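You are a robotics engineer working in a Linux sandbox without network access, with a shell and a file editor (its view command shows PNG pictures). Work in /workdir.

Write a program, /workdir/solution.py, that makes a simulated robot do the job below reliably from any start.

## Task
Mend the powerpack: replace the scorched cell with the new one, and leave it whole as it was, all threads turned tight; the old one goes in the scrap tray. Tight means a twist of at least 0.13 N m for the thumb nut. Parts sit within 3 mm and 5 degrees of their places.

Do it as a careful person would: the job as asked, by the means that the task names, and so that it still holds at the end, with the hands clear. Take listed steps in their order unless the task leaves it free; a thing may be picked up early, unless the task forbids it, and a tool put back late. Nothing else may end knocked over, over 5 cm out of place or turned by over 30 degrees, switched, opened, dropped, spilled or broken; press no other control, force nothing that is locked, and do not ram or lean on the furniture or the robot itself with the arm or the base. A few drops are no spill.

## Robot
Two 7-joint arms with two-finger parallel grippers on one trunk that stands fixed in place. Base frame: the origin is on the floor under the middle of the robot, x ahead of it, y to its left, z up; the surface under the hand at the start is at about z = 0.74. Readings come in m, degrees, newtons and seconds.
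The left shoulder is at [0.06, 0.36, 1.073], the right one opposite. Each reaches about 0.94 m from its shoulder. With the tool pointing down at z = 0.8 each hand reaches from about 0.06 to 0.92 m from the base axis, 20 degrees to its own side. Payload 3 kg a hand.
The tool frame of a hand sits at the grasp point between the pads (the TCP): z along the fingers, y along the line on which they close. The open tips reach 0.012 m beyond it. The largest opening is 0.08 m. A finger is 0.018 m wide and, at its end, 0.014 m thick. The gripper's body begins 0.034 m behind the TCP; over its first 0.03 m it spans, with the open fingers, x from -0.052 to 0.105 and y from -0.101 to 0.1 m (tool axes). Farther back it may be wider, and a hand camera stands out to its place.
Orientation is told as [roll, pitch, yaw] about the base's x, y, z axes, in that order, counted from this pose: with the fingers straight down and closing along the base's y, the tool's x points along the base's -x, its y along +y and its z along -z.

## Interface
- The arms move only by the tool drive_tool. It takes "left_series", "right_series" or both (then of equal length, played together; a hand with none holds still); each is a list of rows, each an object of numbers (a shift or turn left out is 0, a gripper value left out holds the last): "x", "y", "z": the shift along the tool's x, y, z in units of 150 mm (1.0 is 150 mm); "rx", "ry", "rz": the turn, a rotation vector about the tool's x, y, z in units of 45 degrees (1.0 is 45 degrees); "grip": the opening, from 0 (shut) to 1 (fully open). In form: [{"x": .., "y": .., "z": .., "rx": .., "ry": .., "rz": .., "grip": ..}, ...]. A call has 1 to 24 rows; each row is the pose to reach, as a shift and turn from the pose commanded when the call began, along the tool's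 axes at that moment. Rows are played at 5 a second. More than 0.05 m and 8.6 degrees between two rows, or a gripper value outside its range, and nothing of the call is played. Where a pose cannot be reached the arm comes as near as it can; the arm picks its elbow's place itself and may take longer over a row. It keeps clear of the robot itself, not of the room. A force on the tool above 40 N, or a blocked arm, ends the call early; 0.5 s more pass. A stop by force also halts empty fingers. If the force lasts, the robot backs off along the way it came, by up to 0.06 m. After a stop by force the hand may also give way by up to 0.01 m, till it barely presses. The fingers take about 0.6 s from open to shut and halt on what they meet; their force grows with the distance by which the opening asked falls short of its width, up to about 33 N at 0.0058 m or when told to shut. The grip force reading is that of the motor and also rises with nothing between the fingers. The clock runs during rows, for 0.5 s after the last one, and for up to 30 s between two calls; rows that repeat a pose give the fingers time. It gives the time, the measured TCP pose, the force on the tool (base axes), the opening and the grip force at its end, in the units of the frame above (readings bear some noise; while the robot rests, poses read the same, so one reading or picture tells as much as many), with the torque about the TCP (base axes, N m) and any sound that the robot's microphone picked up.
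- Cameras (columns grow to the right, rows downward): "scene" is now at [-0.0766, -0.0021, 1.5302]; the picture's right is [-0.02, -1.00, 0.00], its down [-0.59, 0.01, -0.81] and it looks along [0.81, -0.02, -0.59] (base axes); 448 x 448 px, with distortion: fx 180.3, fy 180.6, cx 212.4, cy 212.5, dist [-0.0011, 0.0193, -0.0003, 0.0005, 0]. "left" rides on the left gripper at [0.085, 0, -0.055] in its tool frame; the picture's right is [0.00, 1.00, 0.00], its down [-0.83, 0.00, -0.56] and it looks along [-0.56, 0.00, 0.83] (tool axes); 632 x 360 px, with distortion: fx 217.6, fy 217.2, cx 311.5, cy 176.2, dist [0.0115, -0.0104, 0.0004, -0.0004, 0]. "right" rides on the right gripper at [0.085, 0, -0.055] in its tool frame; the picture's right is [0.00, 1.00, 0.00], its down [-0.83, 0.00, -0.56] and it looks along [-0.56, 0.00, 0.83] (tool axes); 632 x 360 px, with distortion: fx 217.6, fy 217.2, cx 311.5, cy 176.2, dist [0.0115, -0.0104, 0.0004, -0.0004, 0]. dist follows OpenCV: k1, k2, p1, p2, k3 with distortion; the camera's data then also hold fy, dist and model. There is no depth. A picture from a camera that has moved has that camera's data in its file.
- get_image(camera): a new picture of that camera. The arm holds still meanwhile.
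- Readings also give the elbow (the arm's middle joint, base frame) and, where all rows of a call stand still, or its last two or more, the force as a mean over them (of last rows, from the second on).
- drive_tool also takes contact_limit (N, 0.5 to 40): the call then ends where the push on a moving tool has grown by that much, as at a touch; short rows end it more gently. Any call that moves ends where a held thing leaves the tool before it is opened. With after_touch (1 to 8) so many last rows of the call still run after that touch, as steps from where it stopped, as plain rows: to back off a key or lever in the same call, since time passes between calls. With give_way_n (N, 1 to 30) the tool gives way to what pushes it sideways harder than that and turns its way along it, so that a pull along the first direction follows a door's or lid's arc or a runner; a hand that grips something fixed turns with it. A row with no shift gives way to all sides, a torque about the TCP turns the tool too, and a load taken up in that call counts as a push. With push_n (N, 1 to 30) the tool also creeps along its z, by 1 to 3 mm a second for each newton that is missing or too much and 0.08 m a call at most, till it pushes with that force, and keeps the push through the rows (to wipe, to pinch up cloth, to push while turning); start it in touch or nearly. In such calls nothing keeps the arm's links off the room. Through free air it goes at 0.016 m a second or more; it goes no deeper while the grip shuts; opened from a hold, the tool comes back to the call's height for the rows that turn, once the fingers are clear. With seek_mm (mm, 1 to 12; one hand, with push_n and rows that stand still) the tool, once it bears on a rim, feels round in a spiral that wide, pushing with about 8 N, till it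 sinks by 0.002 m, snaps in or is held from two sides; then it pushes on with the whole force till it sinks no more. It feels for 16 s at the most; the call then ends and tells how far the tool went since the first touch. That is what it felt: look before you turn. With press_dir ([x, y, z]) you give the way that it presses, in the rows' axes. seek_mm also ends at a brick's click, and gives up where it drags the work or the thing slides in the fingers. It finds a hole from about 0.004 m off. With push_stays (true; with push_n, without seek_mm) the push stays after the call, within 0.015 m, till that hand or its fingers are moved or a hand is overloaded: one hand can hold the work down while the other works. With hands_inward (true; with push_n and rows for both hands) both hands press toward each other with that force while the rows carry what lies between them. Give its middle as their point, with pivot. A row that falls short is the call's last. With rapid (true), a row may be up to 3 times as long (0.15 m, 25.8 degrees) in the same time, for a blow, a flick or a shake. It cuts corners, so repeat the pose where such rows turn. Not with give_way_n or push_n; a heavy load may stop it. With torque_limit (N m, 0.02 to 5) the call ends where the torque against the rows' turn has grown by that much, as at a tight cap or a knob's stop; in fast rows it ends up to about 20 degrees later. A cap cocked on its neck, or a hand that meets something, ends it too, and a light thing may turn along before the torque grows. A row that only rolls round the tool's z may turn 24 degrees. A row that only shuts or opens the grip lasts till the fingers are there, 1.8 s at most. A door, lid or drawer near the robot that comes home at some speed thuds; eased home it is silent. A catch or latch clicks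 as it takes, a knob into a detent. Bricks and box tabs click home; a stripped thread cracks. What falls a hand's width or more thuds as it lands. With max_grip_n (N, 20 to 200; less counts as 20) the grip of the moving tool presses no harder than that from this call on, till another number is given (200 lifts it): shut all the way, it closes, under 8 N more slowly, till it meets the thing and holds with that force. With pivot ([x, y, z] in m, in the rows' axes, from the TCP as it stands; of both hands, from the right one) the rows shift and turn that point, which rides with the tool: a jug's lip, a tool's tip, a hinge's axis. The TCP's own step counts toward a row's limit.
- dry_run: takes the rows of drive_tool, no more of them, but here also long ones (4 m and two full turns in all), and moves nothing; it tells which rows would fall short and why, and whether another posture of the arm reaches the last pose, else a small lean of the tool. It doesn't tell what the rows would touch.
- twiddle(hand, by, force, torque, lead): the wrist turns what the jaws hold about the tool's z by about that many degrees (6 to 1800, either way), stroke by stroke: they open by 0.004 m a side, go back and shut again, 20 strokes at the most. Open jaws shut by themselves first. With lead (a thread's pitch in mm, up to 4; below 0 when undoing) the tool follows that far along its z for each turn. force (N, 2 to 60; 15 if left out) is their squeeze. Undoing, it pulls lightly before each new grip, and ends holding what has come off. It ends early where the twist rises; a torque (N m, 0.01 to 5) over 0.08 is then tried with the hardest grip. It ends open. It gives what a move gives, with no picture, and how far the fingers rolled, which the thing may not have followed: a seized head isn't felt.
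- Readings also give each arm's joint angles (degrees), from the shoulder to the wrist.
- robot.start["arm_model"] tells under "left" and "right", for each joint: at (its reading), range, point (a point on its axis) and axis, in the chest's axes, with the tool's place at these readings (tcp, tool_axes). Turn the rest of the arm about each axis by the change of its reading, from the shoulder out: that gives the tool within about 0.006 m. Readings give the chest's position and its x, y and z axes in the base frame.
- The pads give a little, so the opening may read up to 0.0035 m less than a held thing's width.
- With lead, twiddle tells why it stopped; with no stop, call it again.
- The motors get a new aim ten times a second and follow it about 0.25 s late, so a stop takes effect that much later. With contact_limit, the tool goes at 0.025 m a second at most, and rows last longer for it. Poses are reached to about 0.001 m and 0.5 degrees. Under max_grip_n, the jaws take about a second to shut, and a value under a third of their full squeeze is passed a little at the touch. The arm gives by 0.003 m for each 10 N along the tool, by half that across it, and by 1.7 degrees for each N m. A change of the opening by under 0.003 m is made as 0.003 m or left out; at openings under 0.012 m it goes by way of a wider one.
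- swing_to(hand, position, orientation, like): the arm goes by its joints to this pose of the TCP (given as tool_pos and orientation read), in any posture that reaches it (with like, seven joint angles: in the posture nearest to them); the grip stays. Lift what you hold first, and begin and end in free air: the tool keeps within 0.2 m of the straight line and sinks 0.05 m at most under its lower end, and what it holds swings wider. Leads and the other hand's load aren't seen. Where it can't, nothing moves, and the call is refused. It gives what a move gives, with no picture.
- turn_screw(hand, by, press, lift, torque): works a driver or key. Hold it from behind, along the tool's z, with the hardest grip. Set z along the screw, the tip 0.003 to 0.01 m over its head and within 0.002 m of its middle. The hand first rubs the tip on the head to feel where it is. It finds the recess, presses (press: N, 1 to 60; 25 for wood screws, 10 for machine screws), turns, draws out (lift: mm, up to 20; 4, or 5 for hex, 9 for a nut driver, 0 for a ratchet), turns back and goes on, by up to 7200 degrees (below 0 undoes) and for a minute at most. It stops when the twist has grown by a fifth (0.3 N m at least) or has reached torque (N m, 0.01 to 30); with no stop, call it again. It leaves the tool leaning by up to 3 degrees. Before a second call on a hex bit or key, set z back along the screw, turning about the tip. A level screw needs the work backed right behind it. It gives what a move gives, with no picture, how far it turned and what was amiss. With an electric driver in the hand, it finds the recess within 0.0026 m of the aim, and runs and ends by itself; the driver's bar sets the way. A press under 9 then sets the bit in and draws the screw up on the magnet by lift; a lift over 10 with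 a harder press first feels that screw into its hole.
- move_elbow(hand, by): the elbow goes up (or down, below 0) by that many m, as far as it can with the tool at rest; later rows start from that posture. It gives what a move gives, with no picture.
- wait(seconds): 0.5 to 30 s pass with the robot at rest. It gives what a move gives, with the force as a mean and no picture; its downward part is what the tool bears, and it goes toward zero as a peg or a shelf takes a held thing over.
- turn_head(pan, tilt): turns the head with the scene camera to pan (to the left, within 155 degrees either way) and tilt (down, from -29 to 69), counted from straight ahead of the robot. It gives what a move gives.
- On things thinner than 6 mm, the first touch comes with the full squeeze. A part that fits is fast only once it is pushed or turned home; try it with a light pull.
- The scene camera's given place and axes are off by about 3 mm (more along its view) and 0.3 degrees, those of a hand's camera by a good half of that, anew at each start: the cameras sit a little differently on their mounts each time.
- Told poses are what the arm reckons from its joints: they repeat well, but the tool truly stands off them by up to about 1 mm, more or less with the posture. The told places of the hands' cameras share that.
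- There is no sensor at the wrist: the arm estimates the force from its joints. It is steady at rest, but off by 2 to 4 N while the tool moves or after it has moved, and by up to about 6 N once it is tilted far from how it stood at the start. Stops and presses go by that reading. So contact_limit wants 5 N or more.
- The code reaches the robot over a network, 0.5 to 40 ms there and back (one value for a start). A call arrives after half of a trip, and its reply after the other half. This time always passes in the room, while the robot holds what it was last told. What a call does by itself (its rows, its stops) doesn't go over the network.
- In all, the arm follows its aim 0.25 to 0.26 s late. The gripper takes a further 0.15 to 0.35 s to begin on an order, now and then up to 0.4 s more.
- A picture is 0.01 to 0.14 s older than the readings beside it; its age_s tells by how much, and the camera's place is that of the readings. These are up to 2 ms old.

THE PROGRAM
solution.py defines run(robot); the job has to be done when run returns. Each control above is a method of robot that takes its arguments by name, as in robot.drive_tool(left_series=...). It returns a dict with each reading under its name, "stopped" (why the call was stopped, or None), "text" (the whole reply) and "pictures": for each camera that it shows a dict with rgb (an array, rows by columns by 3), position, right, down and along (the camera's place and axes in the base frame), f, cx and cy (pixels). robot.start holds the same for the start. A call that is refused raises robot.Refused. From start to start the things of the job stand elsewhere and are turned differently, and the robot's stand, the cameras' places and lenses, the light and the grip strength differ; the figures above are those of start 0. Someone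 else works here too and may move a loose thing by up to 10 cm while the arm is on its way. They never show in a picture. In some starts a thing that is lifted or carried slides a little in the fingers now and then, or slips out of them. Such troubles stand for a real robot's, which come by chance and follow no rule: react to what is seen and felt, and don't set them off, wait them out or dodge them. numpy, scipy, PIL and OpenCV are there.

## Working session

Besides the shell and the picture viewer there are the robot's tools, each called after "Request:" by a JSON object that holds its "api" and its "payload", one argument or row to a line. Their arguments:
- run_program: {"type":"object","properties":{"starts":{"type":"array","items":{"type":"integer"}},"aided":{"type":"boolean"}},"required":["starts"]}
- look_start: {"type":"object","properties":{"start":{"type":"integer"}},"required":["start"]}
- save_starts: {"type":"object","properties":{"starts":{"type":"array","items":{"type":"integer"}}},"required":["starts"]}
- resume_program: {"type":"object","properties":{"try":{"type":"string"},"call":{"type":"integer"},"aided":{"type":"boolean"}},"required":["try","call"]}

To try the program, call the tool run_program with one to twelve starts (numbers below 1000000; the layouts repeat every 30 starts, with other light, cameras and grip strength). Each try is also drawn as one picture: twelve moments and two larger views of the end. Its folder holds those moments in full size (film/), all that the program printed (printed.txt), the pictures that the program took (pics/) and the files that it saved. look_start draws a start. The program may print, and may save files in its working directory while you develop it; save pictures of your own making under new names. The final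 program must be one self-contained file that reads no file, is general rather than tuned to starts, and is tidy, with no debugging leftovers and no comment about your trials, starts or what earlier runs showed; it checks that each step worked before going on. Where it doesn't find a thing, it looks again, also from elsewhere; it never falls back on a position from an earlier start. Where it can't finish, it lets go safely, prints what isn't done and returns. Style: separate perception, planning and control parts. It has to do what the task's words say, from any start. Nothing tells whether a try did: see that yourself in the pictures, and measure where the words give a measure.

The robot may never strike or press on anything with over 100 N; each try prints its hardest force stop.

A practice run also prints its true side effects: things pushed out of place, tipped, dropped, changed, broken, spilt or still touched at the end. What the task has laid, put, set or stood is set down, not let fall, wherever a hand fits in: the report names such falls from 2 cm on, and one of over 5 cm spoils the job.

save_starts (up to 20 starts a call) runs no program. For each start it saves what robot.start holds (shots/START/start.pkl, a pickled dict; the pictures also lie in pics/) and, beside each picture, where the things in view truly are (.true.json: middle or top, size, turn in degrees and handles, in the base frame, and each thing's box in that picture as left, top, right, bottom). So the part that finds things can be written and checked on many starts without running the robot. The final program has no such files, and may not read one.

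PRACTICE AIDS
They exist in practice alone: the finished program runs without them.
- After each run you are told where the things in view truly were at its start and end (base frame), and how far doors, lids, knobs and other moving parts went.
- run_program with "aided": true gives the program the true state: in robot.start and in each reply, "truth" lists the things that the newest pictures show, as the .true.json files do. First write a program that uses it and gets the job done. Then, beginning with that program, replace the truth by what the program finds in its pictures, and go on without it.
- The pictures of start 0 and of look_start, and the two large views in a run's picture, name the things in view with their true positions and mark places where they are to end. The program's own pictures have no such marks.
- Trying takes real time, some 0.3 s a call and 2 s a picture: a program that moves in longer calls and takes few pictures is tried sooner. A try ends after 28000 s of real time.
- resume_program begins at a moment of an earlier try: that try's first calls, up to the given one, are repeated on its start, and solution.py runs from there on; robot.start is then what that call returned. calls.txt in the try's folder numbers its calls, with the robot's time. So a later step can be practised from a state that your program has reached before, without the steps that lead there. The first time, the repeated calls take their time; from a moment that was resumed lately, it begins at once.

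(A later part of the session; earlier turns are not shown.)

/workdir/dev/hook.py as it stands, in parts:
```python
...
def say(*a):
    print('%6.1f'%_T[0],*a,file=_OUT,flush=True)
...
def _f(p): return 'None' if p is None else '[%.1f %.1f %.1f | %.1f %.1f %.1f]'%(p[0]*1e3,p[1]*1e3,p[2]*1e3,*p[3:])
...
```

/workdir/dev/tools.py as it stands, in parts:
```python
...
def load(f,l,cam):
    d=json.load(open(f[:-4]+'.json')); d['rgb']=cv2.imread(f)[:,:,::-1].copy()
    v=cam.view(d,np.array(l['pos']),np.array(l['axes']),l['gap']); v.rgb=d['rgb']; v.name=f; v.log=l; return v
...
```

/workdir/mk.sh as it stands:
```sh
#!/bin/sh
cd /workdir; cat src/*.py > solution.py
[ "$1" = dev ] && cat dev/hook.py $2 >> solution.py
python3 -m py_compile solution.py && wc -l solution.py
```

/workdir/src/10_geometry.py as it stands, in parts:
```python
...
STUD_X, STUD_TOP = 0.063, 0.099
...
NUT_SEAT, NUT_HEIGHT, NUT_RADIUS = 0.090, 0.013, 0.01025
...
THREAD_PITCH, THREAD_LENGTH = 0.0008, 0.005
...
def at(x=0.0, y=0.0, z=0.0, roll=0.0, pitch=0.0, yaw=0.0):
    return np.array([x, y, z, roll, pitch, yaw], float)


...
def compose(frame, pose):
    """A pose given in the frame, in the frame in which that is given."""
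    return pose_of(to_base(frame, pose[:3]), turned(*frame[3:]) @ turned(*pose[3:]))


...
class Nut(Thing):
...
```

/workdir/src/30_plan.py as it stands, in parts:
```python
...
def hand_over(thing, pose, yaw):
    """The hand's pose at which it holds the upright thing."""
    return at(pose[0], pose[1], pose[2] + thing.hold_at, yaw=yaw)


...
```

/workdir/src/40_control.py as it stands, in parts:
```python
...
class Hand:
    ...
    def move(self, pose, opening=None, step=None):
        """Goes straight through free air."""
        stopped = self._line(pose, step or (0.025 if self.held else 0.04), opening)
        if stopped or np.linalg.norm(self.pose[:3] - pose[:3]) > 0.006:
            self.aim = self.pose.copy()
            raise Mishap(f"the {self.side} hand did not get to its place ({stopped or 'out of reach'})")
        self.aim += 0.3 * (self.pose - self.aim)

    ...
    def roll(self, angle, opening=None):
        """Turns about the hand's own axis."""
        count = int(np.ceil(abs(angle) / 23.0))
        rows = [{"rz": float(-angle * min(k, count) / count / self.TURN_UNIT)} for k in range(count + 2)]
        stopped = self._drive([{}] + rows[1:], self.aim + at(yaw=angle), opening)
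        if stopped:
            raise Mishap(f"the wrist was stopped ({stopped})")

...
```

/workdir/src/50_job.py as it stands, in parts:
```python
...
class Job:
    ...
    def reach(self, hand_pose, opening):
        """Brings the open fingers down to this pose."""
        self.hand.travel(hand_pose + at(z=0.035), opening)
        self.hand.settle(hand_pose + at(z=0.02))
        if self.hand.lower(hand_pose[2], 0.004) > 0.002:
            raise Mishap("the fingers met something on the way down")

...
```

View /workdir/v/a.png

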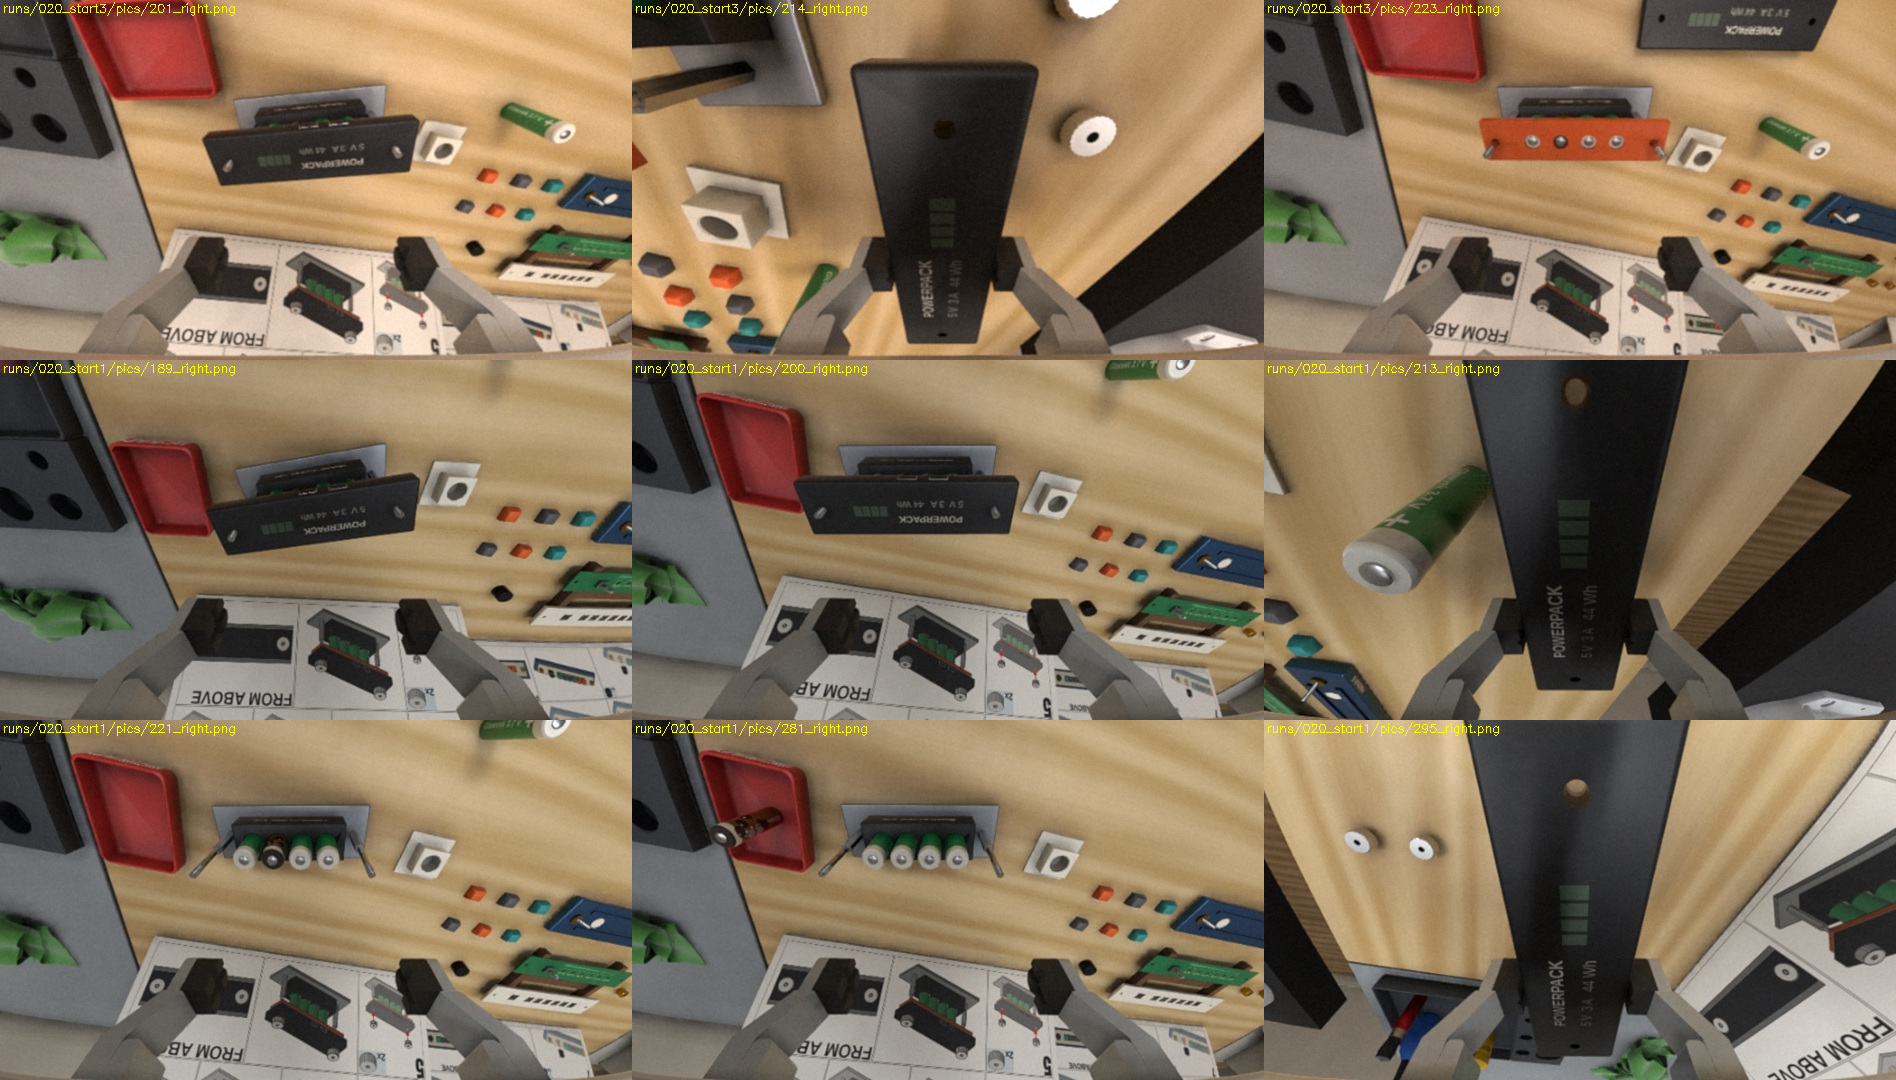

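```bash
cd /workdir && python3 -c "
import json
l=json.load(open('runs/020_start1/log.json'))
for e in l[13:]:
    d={x['name']:x for x in e['truth'] if 'centre' in x}
    f=lambda n:(d[n]['centre'],d[n]['yaw'],d[n]['tilt']) if n in d else None
    print(e['n'],e['held'],'lid',f('contact lid'),'frame',f('cell frame'))
"; ls runs; cat runs/020_start1/printed.txt; ls v | head -100
```

```text
155 None lid ([0.568, -0.044, 0.822], -77.0, 0) frame ([0.568, -0.044, 0.81], -77.0, 0)
159 None lid ([0.568, -0.044, 0.822], -77.0, 0) frame ([0.568, -0.044, 0.81], -77.0, 0)
162 None lid ([0.568, -0.044, 0.822], -77.0, 0) frame ([0.568, -0.044, 0.81], -77.0, 0)
165 None lid ([0.568, -0.044, 0.822], -77.0, 0) frame ([0.568, -0.044, 0.81], -77.0, 0)
177 lid lid ([0.388, 0.115, 0.786], -77.0, 0) frame ([0.388, 0.115, 0.774], -77.0, 0)
185 None lid ([0.387, 0.119, 0.756], -77.0, 0) frame ([0.387, 0.119, 0.744], -77.0, 0)
194 scorched cell lid ([0.387, 0.119, 0.756], -77.0, 0) frame ([0.387, 0.119, 0.744], -77.0, 0)
196 scorched cell lid ([0.387, 0.119, 0.756], -77.0, 0) frame ([0.387, 0.119, 0.744], -77.0, 0)
204 None lid ([0.387, 0.119, 0.756], -77.0, 0) frame ([0.387, 0.119, 0.744], -77.0, 0)
207 None lid ([0.387, 0.119, 0.756], -77.0, 0) frame ([0.387, 0.119, 0.744], -77.0, 0)
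210 None lid ([0.387, 0.119, 0.756], -77.0, 0) frame ([0.387, 0.119, 0.744], -77.0, 0)
213 None lid ([0.387, 0.119, 0.756], -77.0, 0) frame ([0.387, 0.119, 0.744], -77.0, 0)
216 None lid ([0.387, 0.119, 0.756], -77.0, 0) frame ([0.387, 0.119, 0.744], -77.0, 0)
227 new cell lid ([0.387, 0.119, 0.756], -77.0, 0) frame ([0.387, 0.119, 0.744], -77.0, 0)
241 None lid ([0.387, 0.119, 0.756], -77.0, 0) frame ([0.387, 0.119, 0.744], -77.0, 0)
244 None lid ([0.387, 0.119, 0.756], -77.0, 0) frame ([0.387, 0.119, 0.744], -77.0, 0)
254 lid lid ([0.56, -0.009, 0.88], 103.0, 0) frame ([0.56, -0.009, 0.869], 103.0, 0)
345 lid lid ([0.464, 0.036, 0.787], 102.0, 3) frame ([0.464, 0.036, 0.775], 102.0, 3)
354 None lid ([0.465, 0.037, 0.756], 103.0, 0) frame ([0.465, 0.037, 0.744], 103.0, 0)
357 None lid ([0.465, 0.037, 0.756], 103.0, 0) frame ([0.465, 0.037, 0.744], 103.0, 0)
369 lid lid ([0.562, -0.029, 0.88], -81.0, 0) frame ([0.462, 0.037, 0.744], 107.0, 0)
456 lid lid ([0.409, 0.057, 0.786], -81.0, 0) frame ([0.462, 0.037, 0.744], 107.0, 0)
465 None lid ([0.409, 0.056, 0.752], -81.0, 12) frame ([0.462, 0.037, 0.745], 107.0, 0)
468 None lid ([0.409, 0.056, 0.752], -81.0, 12) frame ([0.462, 0.037, 0.745], 107.0, 0)
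472 None lid ([0.409, 0.056, 0.752], -81.0, 12) frame ([0.462, 0.037, 0.745], 107.0, 0)
483 lid lid ([0.561, -0.022, 0.876], 100.0, 12) frame ([0.462, 0.037, 0.744], 106.0, 0)
572 lid lid ([0.408, 0.065, 0.785], 99.0, 9) frame ([0.462, 0.037, 0.744], 106.0, 0)
581 None lid ([0.408, 0.064, 0.747], 99.0, 0) frame ([0.462, 0.037, 0.744], 106.0, 0)
584 None lid ([0.408, 0.064, 0.747], 99.0, 0) frame ([0.462, 0.037, 0.744], 106.0, 0)
594 lid lid ([0.56, -0.019, 0.871], -81.0, 0) frame ([0.463, 0.037, 0.744], 105.0, 0)
678 lid lid ([0.409, 0.064, 0.782], -80.0, 9) frame ([0.463, 0.037, 0.744], 105.0, 0)
689 None lid ([0.409, 0.065, 0.747], -81.0, 0) frame ([0.463, 0.037, 0.744], 105.0, 0)
002_start1
004_start1
005_start1
006_start1
007_start1
008_start1
009_start1
010_start1
011_start1
012_start1
013_start1
014_start1
015_start1
016_start1
017_start1
018_start0
018_start12
018_start14
018_start19
018_start2
018_start25
018_start28
018_start3
018_start5
018_start7
018_start8
018_start9
019_start1
020_start1
020_start3
While trying to put the frame and the lid back: the lid does not go into its place.
While trying to put the frame and the lid back: the lid does not go into its place.
While trying to put the frame and the lid back: the lid does not go into its place.
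While trying to put the frame and the lid back: the lid does not go into its place.
Not done: put the frame and the lid back; screw a thumb nut on; tighten a thumb nut.
a.png
b.png
```

```bash
cd /workdir && for r in 013 014 015 016 017; do echo == $r; head -c 1800 runs/${r}_start1/printed.txt; done; ls dev
```

```text
== 013
press t 13.9 p [ 0.5626 -0.1078  0.8448] o [  0.2   0.2 180. ] err [-0.4  0.2  4.8] F [-4.  -2.2 10.7] T [-0.06  0.09 -0.02] gap 0.0201 gf 45.1
tot 10 yaw 170.3 Tz 0.16 Fz 11.6 z 0.8448 [(-90.0, 0.836, 0), (-100.0, 0.836, 0), (-90.0, 0.822, 0)] []
tot 20 yaw 160.3 Tz 0.06 Fz 11.1 z 0.8447 [(-90.0, 0.836, 0), (-110.0, 0.836, 0), (-90.0, 0.822, 0)] []
tot 30 yaw 150.2 Tz 0.04 Fz 11.6 z 0.8447 [(-90.0, 0.837, 0), (-120.0, 0.836, 0), (-90.0, 0.822, 0)] []
tot 40 yaw 140.3 Tz 0.06 Fz 11.0 z 0.8447 [(-90.0, 0.837, 0), (-129.0, 0.836, 0), (-90.0, 0.822, 0)] []
tot 50 yaw 130.3 Tz 0.22 Fz 10.4 z 0.8447 [(-90.0, 0.837, 0), (-140.0, 0.836, 0), (-90.0, 0.822, 0)] []
tot 60 yaw 120.2 Tz 0.20 Fz 10.6 z 0.8446 [(-90.0, 0.836, 0), (-150.0, 0.836, 0), (-90.0, 0.822, 0)] []
tot 70 yaw 110.3 Tz 0.25 Fz 9.5 z 0.8445 [(-90.0, 0.836, 0), (-159.0, 0.836, 0), (-90.0, 0.822, 0)] []
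tot 80 yaw 100.3 Tz 0.15 Fz 10.1 z 0.8445 [(-90.0, 0.836, 0), (-169.0, 0.836, 0), (-90.0, 0.822, 0)] []
tot 90 yaw 90.4 Tz 0.18 Fz 10.6 z 0.8446 [(-90.0, 0.837, 0), (-178.0, 0.836, 0), (-90.0, 0.822, 0)] []
tot 100 yaw 80.3 Tz 0.20 Fz 8.1 z 0.8439 [(-90.0, 0.836, 0), (-179.0, 0.836, 0), (-90.0, 0.822, 0)] []
tot 110 yaw 70.5 Tz 0.13 Fz 6.8 z 0.8437 [(-90.0, 0.836, 0), (175.0, 0.836, 0), (-90.0, 0.822, 0)] []
tot 120 yaw 60.2 Tz 0.32 Fz 7.8 z 0.8436 [(-90.0, 0.836, 0), (166.0, 0.836, 0), (-90.0, 0.822, 0)] []
tot 130 yaw 50.4 Tz 0.27 Fz 7.9 z 0.8435 [(-90.0, 0.836, 0), (156.0, 0.836, 0), (-90.0, 0.822, 0)] []
tot 140 yaw 40.3 Tz 0.18 Fz 6.8 z 0.8434 [(-90.0, 0.836, 0), (147.0, 0.836, 0), (-90.0, 0.822, 0)] []
tot 150 yaw 30.5 Tz 0.34 Fz 6.7 z 0.8434 [(-90.0, 0.836, 0), (138.0, 0.836, 0), (-90.0, 0.822, 0)] []
tot 160 yaw 20.7 Tz 0.34 Fz 5.8 z 0.8431 [(-92.0, 0.836, 0), (128.0, 0.836, 0), (-92.0, 0.822, 0)] []
tot 170== 014
STOP stopped in row 2 (right hand): the torque grew by the amount asked; the commanded pose is now the measured one
STOP stopped in row 3 (right hand): the torque grew by the amount asked; the commanded pose is now the measured one
air 0.02 [(2, True, np.float64(0.03)), (6, True, np.float64(0.03))]
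STOP stopped in row 2 (right hand): the torque grew by the amount asked; the commanded pose is now the measured one
STOP stopped in row 21 (right hand): the torque grew by the amount asked; the commanded pose is now the measured one
air 0.03 [(2, True, np.float64(0.06)), (100, True, np.float64(0.2))]
STOP stopped in row 10 (right hand): the torque grew by the amount asked; the commanded pose is now the measured one
STOP stopped in row 1 (right hand): the torque grew by the amount asked; the commanded pose is now the measured one
air 0.05 [(121, True, np.float64(0.02)), (109, True, np.float64(0.2))]
STOP stopped in row 8 (right hand): the torque grew by the amount asked; the commanded pose is now the measured one
STOP stopped in row 3 (right hand): the torque grew by the amount asked; the commanded pose is now the measured one
air 0.07 [(137, True, np.float64(0.02)), (134, True, np.float64(0.02))]
STOP stopped in row 9 (right hand): the torque grew by the amount asked; the commanded pose is now the measured one
air 0.09 [(164, True, np.float64(-0.03)), (-106, False, np.float64(0.04))]
STOP stopped in row 18 (right hand): the torque grew by the amount asked; the commanded pose is now the measured one
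air 0.11 [(-43, True, np.float64(0.27)), (-71, False, np.float64(0.09))]
STOP stopped in row 5 (right hand): the torque grew by the amount asked; the commanded pose is now the measured one
0.05 stopped in row 5 (right hand): the torque grew by the amount asked; the commanded pose i== 015
airCW yaw 177..135 Tz 0.055 sd 0.055 Fz -0.1 gap 0.0301 nut -90..-90 lid -90..-90
airCW yaw 132..90 Tz 0.085 sd 0.065 Fz -0.4 gap 0.0301 nut -90..-90 lid -90..-90
airCW yaw 87..45 Tz 0.062 sd 0.081 Fz -0.8 gap 0.0301 nut -90..-90 lid -90..-90
airCW yaw 42..-0 Tz 0.061 sd 0.058 Fz -0.2 gap 0.0301 nut -90..-90 lid -90..-90
airCCW yaw 3..45 Tz 0.033 sd 0.055 Fz -0.5 gap 0.0301 nut -90..-90 lid -90..-90
airCCW yaw 48..90 Tz 0.062 sd 0.064 Fz -0.7 gap 0.0301 nut -90..-90 lid -90..-90
airCCW yaw 93..135 Tz 0.069 sd 0.044 Fz -0.4 gap 0.0301 nut -90..-90 lid -90..-90
airCCW yaw 138..180 Tz 0.095 sd 0.069 Fz -0.3 gap 0.0301 nut -90..-90 lid -90..-90
nut yaw 177..135 Tz 0.143 sd 0.068 Fz -0.4 gap 0.0201 nut -93..-135 lid -90..-90
nut yaw 132..90 Tz 0.240 sd 0.078 Fz -0.0 gap 0.0201 nut -138..-180 lid -90..-90
nut yaw 87..45 Tz 0.247 sd 0.087 Fz -0.8 gap 0.0199 nut 178..151 lid -90..-90
nut yaw 42..0 Tz 0.230 sd 0.090 Fz -0.0 gap 0.0195 nut 148..108 lid -90..-119
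nut yaw 178..135 Tz 0.217 sd 0.088 Fz -0.5 gap 0.0195 nut 105..63 lid -119..-155
nut yaw 132..90 Tz 0.243 sd 0.101 Fz 0.4 gap 0.0195 nut 61..168 lid -157..168
[0.29, 0.31, 0.27, 0.26]
back yaw 93..135 Tz -0.062 sd 0.092 Fz 0.3 gap 0.0195 nut 168..-175 lid 168..-175
back yaw 138..180 Tz -0.057 sd 0.061 Fz -0.1 gap 0.0195 nut -174..103 lid -174..-172
[-0.7, 0.1, -0.1] [-0.71, 0.12, -0.12]
up [-2.9, -0.4, -3.4] [-3.02, -0.36, -3.35] [-0.03, -0.26, 0.03]
up [-1.3, 1.1, -4.7] [-1.29, 1.16, -4.64] [-0.21, -0.15, 0.06]
up [-2.0, 1.0, -6.8] [-2.02, 1.07, -6.87] [-0.19, -0.19, -0.01]
== 016
0.06 21.8 the twist at the wrist rose to the torque asked for -1.0 2 ['fingers rolled: -1.0', 'strokes: 2', 'stopped: the twist at the wrist rose to the torque asked for']
    p [ 0.563  -0.1079  0.8442] yaw 91.0 [(-90.0, 0.836), (-88.0, 0.836), (-90.0, 0.822)]
0.1 29.1 None -60.0 1 ['fingers rolled: -60.0', 'strokes: 1']
    p [ 0.5632 -0.1077  0.8443] yaw 150.8 [(-90.0, 0.836), (-28.0, 0.836), (-90.0, 0.822)]
0.13 35.8 None -60.0 1 ['fingers rolled: -60.0', 'strokes: 1']
    p [ 0.5628 -0.1079  0.8445] yaw -149.1 [(-90.0, 0.836), (32.0, 0.837), (-90.0, 0.822)]
0.13 49.6 None -60.0 2 ['fingers rolled: -60.0', 'strokes: 2']
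    p [ 0.5622 -0.1082  0.8442] yaw -150.2 [(-90.0, 0.836), (92.0, 0.837), (-90.0, 0.823)]
0.16 63.5 None -60.0 2 ['fingers rolled: -60.0', 'strokes: 2']
    p [ 0.5622 -0.1082  0.8443] yaw -151.4 [(-90.0, 0.836), (152.0, 0.837), (-90.0, 0.823)]
0.16 77.3 None -60.0 2 ['fingers rolled: -60.0', 'strokes: 2']
    p [ 0.5621 -0.1083  0.8445] yaw -152.3 [(-90.0, 0.836), (-148.0, 0.837), (-90.0, 0.823)]
0.2 91.4 None -60.0 2 ['fingers rolled: -60.0', 'strokes: 2']
    p [ 0.562  -0.1085  0.8447] yaw -153.2 [(-90.0, 0.836), (-88.0, 0.837), (-90.0, 0.823)]
0.2 105.5 None -60.0 2 ['fingers rolled: -60.0', 'strokes: 2']
    p [ 0.5624 -0.1084  0.8446] yaw -154.4 [(-90.0, 0.836), (-28.0, 0.837), (-90.0, 0.823)]
0.25 119.6 None -60.0 2 ['fingers rolled: -60.0', 'strokes: 2']
    p [ 0.5617 -0.109   0.8447] yaw -155.3 [(-90.0, 0.836), (33.0, 0.837), (-90.0, 0.823)]
0.25 133.7 None -60.0 2 ['fingers rolled: -60.0', 'strokes: 2']
    p [ 0.5618 -0.1089  0.8445] yaw -156.3 [(-90.0, 0.836), (93.0, 0.837), (-90.0, 0.823)]
0.3 147.8 None -60.0 2 ['fingers rolled: -60.0', 'strokes: 2']
    p [ 0.5623 -0.1086  0.8448] yaw -157.3 [(-90.0, 0.836), (154.0, 0.838), (-90.0, == 017
0.06 21.8 the twist at the wrist rose to the torque asked for 0.0 2 ['fingers rolled: 0.0', 'strokes: 2', 'stopped: the twist at the wrist rose to the torque asked for']
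    p [ 0.563  -0.1077  0.8442] yaw 89.4 [(-90.0, 0.836), (-91.0, 0.836), (-90.0, 0.822)]
0.1 34.8 the twist at the wrist rose to the torque asked for 2.0 2 ['fingers rolled: 2.0', 'strokes: 2', 'stopped: the twist at the wrist rose to the torque asked for']
    p [ 0.5629 -0.1077  0.8442] yaw 70.7 [(-90.0, 0.836), (-111.0, 0.836), (-90.0, 0.822)]
0.13 48.6 the twist at the wrist rose to the torque asked for 17.0 2 ['fingers rolled: 17.0', 'strokes: 2', 'stopped: the twist at the wrist rose to the torque asked for']
    p [ 0.5629 -0.1077  0.8442] yaw 43.4 [(-90.0, 0.836), (-139.0, 0.836), (-90.0, 0.822)]
0.13 60.7 the twist at the wrist rose to the torque asked for 2.0 2 ['fingers rolled: 2.0', 'strokes: 2', 'stopped: the twist at the wrist rose to the torque asked for']
    p [ 0.563  -0.1076  0.8442] yaw 40.3 [(-90.0, 0.836), (-148.0, 0.836), (-90.0, 0.822)]
0.16 73.3 the twist at the wrist rose to the torque asked for 2.0 2 ['fingers rolled: 2.0', 'strokes: 2', 'stopped: the twist at the wrist rose to the torque asked for']
    p [ 0.563  -0.1076  0.8442] yaw 25.5 [(-90.0, 0.836), (-168.0, 0.836), (-90.0, 0.822)]
0.16 85.5 the twist at the wrist rose to the torque asked for 2.0 2 ['fingers rolled: 2.0', 'strokes: 2', 'stopped: the twist at the wrist rose to the torque asked for']
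    p [ 0.5632 -0.1075  0.8442] yaw 21.2 [(-90.0, 0.836), (-174.0, 0.836), (-90.0, 0.822)]
0.2 98.2 the twist at the wrist rose to the torque asked for 2.0 2 ['fingers rolled: 2.0', 'strokes: 2', 'stopped: the twist at the wrist rose to the torque asked for']
    p [ 0.5634 -0.1078  0.8443] yaw 6.2 [(-90.0, 0.836), (173.0, base.py
c1.py
c2.py
e1.py
e10.py
e11.py
e2.py
e3.py
e4.py
e5.py
e6.py
e7.py
e8.py
e9.py
hand0.py
hook.py
t1.py
t2.py
t3.py
t4.py
t5.py
t6.py
t7.py
t8.py
t9.py
tools.py
```

```bash
cd /workdir && tail -45 runs/008_start1/solution.py; head -c 2500 runs/008_start1/printed.txt; echo; tail -c 1500 runs/017_start1/printed.txt; echo; tail -c 1300 runs/013_start1/printed.txt
```

```text
    def grip(s,g,**kw): return s.move(s.cp,grip=g,hold=0,**kw)
    def pic(s):
        r=s.robot.get_image(camera=s.side); s.lastpic=r; return r['pictures'][s.side]
    def st(s,tag=''): print(tag,'t',s.last['t'],'p',s.p,'o',R2rpy(s.R).round(1),'err',((s.p-s.cp)*1000).round(1),'F',s.F,'T',s.T,'gap',s.gap,'gf',s.last[s.side+'_grip_force'],flush=True)
def cam_pose(target,dist,pitch,yaw=0,roll=0):
    R=rpy2R([roll,pitch,yaw]); along=R@np.array([-0.5624,0,0.8269]); c=np.array(target)-along*dist
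    return c-R@np.array([0.085,0,-0.055]),R
def truth(r,name):
    t=r['truth']; t=t['things'] if isinstance(t,dict) else t
    return [x for x in t if x['name']==name]
def roll(a,deg,grip=None,step=23.5,hold=1,pre=0,**kw):
    n=int(np.ceil(abs(deg)/step)); g={} if grip is None else dict(grip=grip/0.08)
    rows=[dict(g,rz=0.0)]*pre+[dict(g,rz=-deg*k/n/45) for k in range(1,n+1)]; rows+=[rows[-1]]*hold
    r=a.read(a.robot.drive_tool(**{a.side+'_series':rows},**kw))
    if r['stopped']: print('STOP',r['stopped']); a.cp=a.p.copy(); a.cR=a.R.copy()
    else: a.cR=a.cR@Rot.from_rotvec([0,0,-deg],degrees=True).as_matrix()
    return r
def tr(r,*names):
    print('   ',[(n[:9],x.get('centre'),x['yaw'],x.get('tilt')) for n in names for x in truth(r,n)])
def extra(r):
    print('   ',[l for l in r['text'].split('\n') if not l.startswith(('left_','right_','chest','head','t:'))])
Y=rpy2R([0,0,90])
def undo(a,xy,park,y0,span,n):
    a.move([*xy,0.88],Y,grip=0.04); a.pic()
    a.move([*xy,0.8435],Y,grip=0.03,step=0.01); a.pic()
    roll(a,y0-90)
    for k in range(n):
        a.grip(0.0); r=roll(a,span); a.st('turned'); 
        if k==n-1: break
        a.move(a.cp+[0,0,min(0.005,(k+1)*span/360*0.0008)-min(0.005,k*span/360*0.0008)],grip=0.03,hold=0)
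        roll(a,-span)
        if k%3==2: a.pic(); tr(a.lastpic,'thumb nut')
    a.move(a.cp+[0,0,0.02],step=0.005); a.st('lifted'); a.pic(); tr(a.lastpic,'thumb nut')
    roll(a,90-y0-span); a.pic(); tr(a.lastpic,'thumb nut')
    a.move([*park,a.cp[2]]); a.move([*park,0.765]); a.move([*park,0.745],contact_limit=5,step=0.005); a.st('down'); extra(a.last); a.pic()
    a.grip(0.04); a.st(); a.move([*park,0.79]); a.pic(); tr(a.lastpic,'thumb nut'); a.move([*park,0.89])
def run(robot):
    a=Arm(robot,'right'); b=Arm(robot,'left')
    b.move([0.45,0.40,1.08])
    a.move([0.563,-0.108,0.95],Y)
    undo(a,(0.563,-0.108),(0.47,-0.14),0,180,14)
    a.move([0.563,0.018,0.89]); a.pic(); 
    xy=max(truth(a.lastpic,'thumb nut'),key=lambda x:x['centre'][1])['centre'][:2]
    undo(a,xy,(0.41,-0.14),-45,270,10)
    a.move([0.563,-0.045,0.89],grip=0.07); a.pic(); tr(a.lastpic,'contact lid','powerpack base')
turned t 13.3 p [ 0.5624 -0.1081  0.8437] o [ -0.2   0.1 180. ] err [-0.6 -0.1  0.2] F [-0.4  0.2  0.1] T [-0.16 -0.01  0.12] gap 0.0201 gf 44.5
turned t 20.1 p [ 0.5631 -0.1084  0.8443] o [   0.1    0.  -179.9] err [ 0.1 -0.4  0.4] F [-0.2  0.   0.5] T [-0.07 -0.04  0.02] gap 0.0201 gf 44.8
turned t 27.4 p [ 0.5635 -0.1078  0.8449] o [   0.1    0.1 -179.9] err [0.5 0.2 0.6] F [ 0.9 -1.8  0.4] T [ 0.03 -0.1   0.03] gap 0.0201 gf 45.3
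    [('thumb nut', [0.562, 0.018, 0.836], -90.0, 0), ('thumb nut', [0.563, -0.108, 0.837], 91.0, 0)]
turned t 34.2 p [ 0.5626 -0.1078  0.845 ] o [ -0.1   0.  180. ] err [-0.4  0.2  0.3] F [-1.2 -0.7  1.4] T [-0.02  0.    0.05] gap 0.0201 gf 44.9
turned t 41.3 p [ 0.563  -0.1083  0.8454] o [   0.     0.1 -179.9] err [ 0.  -0.3  0.3] F [-1.  -1.4  2. ] T [-0.12 -0.11  0.15] gap 0.0201 gf 45.1
turned t 48.1 p [ 0.5631 -0.108   0.846 ] o [  0.1   0.  179.9] err [0.1 0.  0.5] F [ 1.1 -0.7 -1.3] T [-0.14 -0.07  0.11] gap 0.0201 gf 45.0
    [('thumb nut', [0.562, 0.018, 0.836], -90.0, 0), ('thumb nut', [0.562, -0.108, 0.839], -89.0, 0)]
turned t 55.1 p [ 0.5624 -0.1084  0.8464] o [   0.1   -0.  -179.8] err [-0.6 -0.4  0.5] F [-2.2  0.1  3.9] T [-0.12 -0.18 -0.02] gap 0.0201 gf 44.8
turned t 62.1 p [ 0.5626 -0.1084  0.8466] o [   0.1    0.1 -179.8] err [-0.4 -0.4  0.3] F [-1.   0.   1.1] T [-0.16 -0.05  0.03] gap 0.0201 gf 44.9
turned t 68.6 p [ 0.5632 -0.1086  0.8472] o [   0.     0.  -179.9] err [ 0.2 -0.6  0.5] F [-0.6 -0.6  1.9] T [-0.17 -0.07  0.15] gap 0.0201 gf 44.9
    [('thumb nut', [0.562, 0.018, 0.836], -89.0, 0), ('thumb nut', [0.564, -0.108, 0.84], 92.0, 0)]
turned t 75.8 p [ 0.5632 -0.1084  0.8474] o [  0.    0.2 180. ] err [ 0.2 -0.4  0.3] F [ 0.7  1.  -0.8] T [-0.14  0.11  0.05] gap 0.0201 gf 44.4
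turned t 82.6 p [ 0.5621 -0.1084  0.8481] o [   0.2    0.1 -179.7] err [-0.9 -0.4  0.6] F [0.  0.3 1.1] T [-0.19  0.05  0.12] gap 0.0201 gf 45.2
turned t 89.4 p [ 0.5624 -0.1083  0.8486] o [   0.1    0.1 -179.7] err [-0.6 -0.3  0.7] F [-0.2 -0.8  1.9] T [ 0.01 -0.02 -0.04] gap 0.0201 gf 45.0
    [('thumb nut', [0.562, 0.018, 0.836], -90.0, 0), ('thumb nut', [0.563, -0.108, 0.841], -87.0, 0)]
turned t 96.4 p [ 0.563  -0.1082  0.8486] o [   0.     0.  -179.9] err [ 0.  -0.2  0.3] F [-0.7  0.3 -0.7] T [-0.1  -0.25  0.09] gap 0.0198 gf 45.0
turned t 103.4 p [ 0.563  -0.1081  0.8484] o [ -0.1  -0.2 179.7] err [ 0.  -0.1 -0.1] F [ 0.1 -0.1 -0.5] T [-0.06  0.02  0.1 ] gap 0.0201 gf 45.6
lifted t 105.1 p [ 0.5629 -0.1083  0.8687] o [
5.5 the twist at the wrist rose to the torque asked for 2.0 2 ['fingers rolled: 2.0', 'strokes: 2', 'stopped: the twist at the wrist rose to the torque asked for']
    p [ 0.5632 -0.1075  0.8442] yaw 21.2 [(-90.0, 0.836), (-174.0, 0.836), (-90.0, 0.822)]
0.2 98.2 the twist at the wrist rose to the torque asked for 2.0 2 ['fingers rolled: 2.0', 'strokes: 2', 'stopped: the twist at the wrist rose to the torque asked for']
    p [ 0.5634 -0.1078  0.8443] yaw 6.2 [(-90.0, 0.836), (173.0, 0.836), (-90.0, 0.822)]
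0.2 110.4 the twist at the wrist rose to the torque asked for 2.0 2 ['fingers rolled: 2.0', 'strokes: 2', 'stopped: the twist at the wrist rose to the torque asked for']
    p [ 0.5632 -0.1078  0.8443] yaw 0.1 [(-90.0, 0.836), (166.0, 0.836), (-90.0, 0.822)]
0.25 123.6 the twist at the wrist rose to the torque asked for 17.0 2 ['fingers rolled: 17.0', 'strokes: 2', 'stopped: the twist at the wrist rose to the torque asked for']
    p [ 0.5624 -0.1077  0.8442] yaw -21.2 [(-95.0, 0.836), (147.0, 0.836), (-94.0, 0.822)]
0.25 130.9 None 40.0 1 ['fingers rolled: 40.0', 'strokes: 1']
    p [ 0.5611 -0.1085  0.8447] yaw -61.3 [(-102.0, 0.836), (136.0, 0.836), (-102.0, 0.822)]
0.3 138.3 None 40.0 1 ['fingers rolled: 40.0', 'strokes: 1']
    p [ 0.5587 -0.1084  0.845 ] yaw -100.8 [(-112.0, 0.836), (125.0, 0.836), (-111.0, 0.822)]
0.4 152.2 None 40.0 1 ['fingers rolled: 40.0', 'strokes: 1']
    p [ 0.5561 -0.1089  0.8461] yaw -86.0 [(-126.0, 0.836), (109.0, 0.836), (-126.0, 0.822)]

t 630 yaw 90.1 Tz 0.22 Fz 8.0 z 0.8425 [(23.0, 0.837, 0), (-161.0, 0.836, 0), (23.0, 0.822, 0)] []
tot 640 yaw 80.1 Tz 0.06 Fz 7.4 z 0.8427 [(14.0, 0.837, 0), (-171.0, 0.836, 0), (14.0, 0.822, 0)] []
tot 650 yaw 70.2 Tz 0.00 Fz 7.9 z 0.8426 [(4.0, 0.837, 0), (179.0, 0.836, 0), (4.0, 0.822, 0)] []
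tot 660 yaw 60.2 Tz 0.28 Fz 7.6 z 0.8426 [(-5.0, 0.836, 0), (170.0, 0.836, 0), (-5.0, 0.822, 0)] []
tot 670 yaw 50.2 Tz 0.24 Fz 7.8 z 0.8426 [(-14.0, 0.836, 0), (160.0, 0.836, 0), (-14.0, 0.822, 0)] []
tot 680 yaw 40.3 Tz 0.44 Fz 7.5 z 0.8426 [(-24.0, 0.836, 0), (150.0, 0.836, 0), (-24.0, 0.822, 0)] []
tot 690 yaw 30.0 Tz 0.29 Fz 7.3 z 0.8426 [(-33.0, 0.837, 0), (141.0, 0.836, 0), (-33.0, 0.822, 0)] []
tot 700 yaw 19.9 Tz 0.10 Fz 9.3 z 0.8426 [(-43.0, 0.837, 0), (131.0, 0.836, 0), (-43.0, 0.822, 0)] []
tot 710 yaw 10.1 Tz 0.11 Fz 8.2 z 0.8424 [(-52.0, 0.836, 0), (122.0, 0.836, 0), (-52.0, 0.822, 0)] []
tot 720 yaw -0.2 Tz 0.22 Fz 7.3 z 0.8424 [(-62.0, 0.837, 0), (112.0, 0.836, 0), (-62.0, 0.822, 0)] []
open t 97.3 p [ 0.5629 -0.1082  0.8447] o [-0.2  0.   0. ] err [-0.1 -0.2 -0.3] F [-0.8 -0.5 -0.8] T [-0.05 -0.15  0.07] gap 0.0298 gf 0.1
    [('thumb nut', [0.503, 0.003, 0.836], -63.0, 0), ('thumb nut', [0.561, -0.109, 0.836], 111.0, 0), ('contact l', [0.532, -0.053, 0.822], -62.0, 0)]
```

```bash
cd /workdir && cat > dev/x1.py <<'EOF'

def _tr(hand,tag):
    hand.robot.get_image(camera=hand.side); t=hand.robot.truth
    b=[x for x in t if x['name']=='powerpack base']; n=[x for x in t if x['name']=='thumb nut']
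    n=min(n,key=lambda x:np.hypot(x['centre'][0]-hand.pose[0],x['centre'][1]-hand.pose[1])) if n else None
    say('   ',tag,_f(hand.pose),hand.gap,b and (b[0]['centre'],b[0]['yaw'],b[0]['tilt']),n and (n['centre'],n['yaw'],n['tilt']))
def turn_nut(self,end,rise,goal):
    hand, way = self.hand, np.sign(goal - rise)
    seat = compose(self.pack.pose, at(end * STUD_X, 0.0, NUT_SEAT))
    opening = Nut.width + 0.01
    def grip_at(height):
        return hand_over(Nut, seat + at(z=np.clip(height, 0.0, THREAD_LENGTH)), 90 - 90 * way)
    self.reach(grip_at(rise), opening)
    for k,height in enumerate(np.arange(rise, goal, way * THREAD_PITCH / 2)):
        hand.move(grip_at(height + way * THREAD_PITCH / 4), opening)
        if k<3:
            _tr(hand,'open %d'%k)
        hand.roll(180 * way, 0.0)
        _tr(hand,'turned %d'%k)
        hand.roll(-180 * way, opening)
    _tr(hand,'end')
Job.turn_nut=turn_nut
_steps=Job.steps
Job.steps=lambda s:_steps(s)[:3]
EOF
./mk.sh dev dev/x1.py
```

```text
1254 solution.py
```

Request:
{"api": "run_program", "payload": {
  "starts": [3,1],
  "aided": true
}}

```text
start 3: the program crashed; ended at 236 s after 147 calls; force stops 0; side effects: bp scrap was pushed out of place; picture: runs/021_start3/film.png
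truly, at the start (base frame, m): cell frame middle [0.513, 0.055, 0.81], turned -90.0 degrees; contact lid middle [0.513, 0.055, 0.822], turned -90.0 degrees; new cell middle [0.463, 0.266, 0.773], turned 59.0 degrees; thumb nut middle [0.513, 0.118, 0.836], turned -90.0 degrees; thumb nut middle [0.513, -0.008, 0.836], turned -90.0 degrees; scrap tray top [0.468, -0.091, 0.744], turned 11.0 degrees; swab tube middle [0.42, -0.194, 0.785], turned -90.0 degrees; teal keycap middle [0.543, 0.388, 0.745], turned -83.0 degrees; scrap tray middle [0.468, -0.091, 0.752], turned 11.0 degrees; grey keycap middle [0.543, 0.34, 0.745], turned -90.0 degrees; teal keycap middle [0.596, 0.388, 0.745], turned -83.0 degrees; orange keycap middle [0.596, 0.34, 0.745], turned -97.0 degrees; orange keycap middle [0.543, 0.292, 0.745], turned -90.0 degrees; lens fluid bottle middle [0.43, -0.247, 0.774], turned -90.0 degrees; grey keycap middle [0.596, 0.292, 0.745], turned -97.0 degrees; cleaning caddy middle [0.433, -0.272, 0.752], turned -90.0 degrees
truly, at the end (base frame, m): cell frame middle [0.524, 0.044, 0.811], turned -121.0 degrees; contact lid middle [0.524, 0.044, 0.823], turned -121.0 degrees; new cell middle [0.463, 0.266, 0.773], turned 59.0 degrees; thumb nut middle [0.557, 0.098, 0.836], turned -121.0 degrees; thumb nut middle [0.373, 0.058, 0.746], turned 71.0 degrees; scrap tray top [0.698, -0.061, 0.744], turned 0.0 degrees; putty pot middle [0.425, -0.319, 0.769], turned -90.0 degrees; lens fluid bottle middle [0.431, -0.249, 0.774], turned -90.0 degrees; swab tube middle [0.421, -0.196, 0.785], turned -90.0 degrees; cleaning caddy middle [0.433, -0.274, 0.752], turned -90.0 degrees; screen spray middle [0.34, -0.346, 0.795], turned -90.0 degrees; air blower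 middle [0.335, -0.279, 0.798], turned -90.0 degrees; red lens brush middle [0.331, -0.214, 0.788], turned -90.0 degrees; green cloth middle [0.755, -0.347, 0.758], its own corners [[0.816, -0.25, 0.743], [0.733, -0.319, 0.741], [0.672, -0.451, 0.741], [0.827, -0.325, 0.741]], 22% lying open; keypad base middle [0.545, 0.54, 0.755], turned -90.0 degrees; scrap tray middle [0.698, -0.061, 0.752], turned 0.0 degrees
Traceback (most recent call last):
  File "solution.py", line 1229, in run
    try: _run(_Spy(robot))
         ~~~~^^^^^^^^^^^^^
  File "solution.py", line 1170, in run
    undone = job.run()
  File "solution.py", line 865, in run
    while steps and self.insist(*steps[0]):
                    ~~~~~~~~~~~^^^^^^^^^^^
  File "solution.py", line 1212, in g
    r=f(self,*a,**k)
  File "solution.py", line 876, in insist
    self.inspect()
    ~~~~~~~~~~~~^^
  File "solution.py", line 1212, in g
    r=f(self,*a,**k)
  File "solution.py", line 1034, in inspect
    self.search(self.pack)
    ~~~~~~~~~~~^^^^^^^^^^^
  File "solution.py", line 1212, in g
    r=f(self,*a,**k)
  File "solution.py", line 1017, in search
    raise Unfinished(f"the {thing.name} is not to be seen")
<run_path>.Unfinished: the powerpack is not to be seen

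start 1: the program ran to its end; ended at 299 s after 197 calls; force stops 0; side effects: none; picture: runs/021_start1/film.png
truly, at the start (base frame, m): cell frame middle [0.563, -0.045, 0.81], turned -90.0 degrees; contact lid middle [0.563, -0.045, 0.822], turned -90.0 degrees; battery cell middle [0.563, -0.011, 0.781], turned -90.0 degrees; battery cell middle [0.563, -0.034, 0.781], turned -90.0 degrees; new cell middle [0.443, 0.103, 0.773], turned 100.0 degrees; battery cell middle [0.563, -0.079, 0.781], turned -90.0 degrees; thumb nut middle [0.563, 0.018, 0.836], turned -90.0 degrees; thumb nut middle [0.563, -0.108, 0.836], turned -90.0 degrees; scorched cell middle [0.563, -0.056, 0.781], turned -90.0 degrees; scrap tray top [0.585, -0.195, 0.744], turned -90.0 degrees; swab tube middle [0.47, -0.294, 0.785], turned -90.0 degrees; lens fluid bottle middle [0.48, -0.347, 0.774], turned -90.0 degrees; red lens brush middle [0.38, -0.312, 0.788], turned -90.0 degrees; air blower middle [0.385, -0.377, 0.798], turned -90.0 degrees; putty pot middle [0.475, -0.417, 0.769], turned -90.0 degrees; cleaning caddy middle [0.483, -0.372, 0.752], turned -90.0 degrees
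truly, at the end (base frame, m): cell frame middle [0.558, -0.046, 0.81], turned -82.0 degrees; contact lid middle [0.558, -0.046, 0.822], turned -82.0 degrees; battery cell middle [0.553, -0.013, 0.781], turned -82.0 degrees; battery cell middle [0.556, -0.036, 0.781], turned -83.0 degrees; new cell middle [0.443, 0.103, 0.773], turned 100.0 degrees; battery cell middle [0.562, -0.08, 0.781], turned -81.0 degrees; thumb nut middle [0.512, -0.037, 0.751], turned -130.0 degrees; thumb nut middle [0.424, -0.05, 0.746], turned 162.0 degrees; scorched cell middle [0.559, -0.058, 0.781], turned -83.0 degrees; scrap tray top [0.585, -0.195, 0.744], turned -90.0 degrees; screen spray middle [0.39, -0.444, 0.795], turned -90.0 degrees; air blower middle [0.385, -0.377, 0.798], turned -90.0 degrees; putty pot middle [0.475, -0.417, 0.769], turned -90.0 degrees; red lens brush middle [0.38, -0.312, 0.788], turned -90.0 degrees; lens fluid bottle middle [0.48, -0.347, 0.774], turned -90.0 degrees; swab tube middle [0.47, -0.294, 0.785], turned -90.0 degrees
While trying to take a thumb nut off: the right hand did not get to its place (stopped in row 10 (right hand): the held thing left the tool; the commanded pose is now the measured one).
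The powerpack is mended.
```

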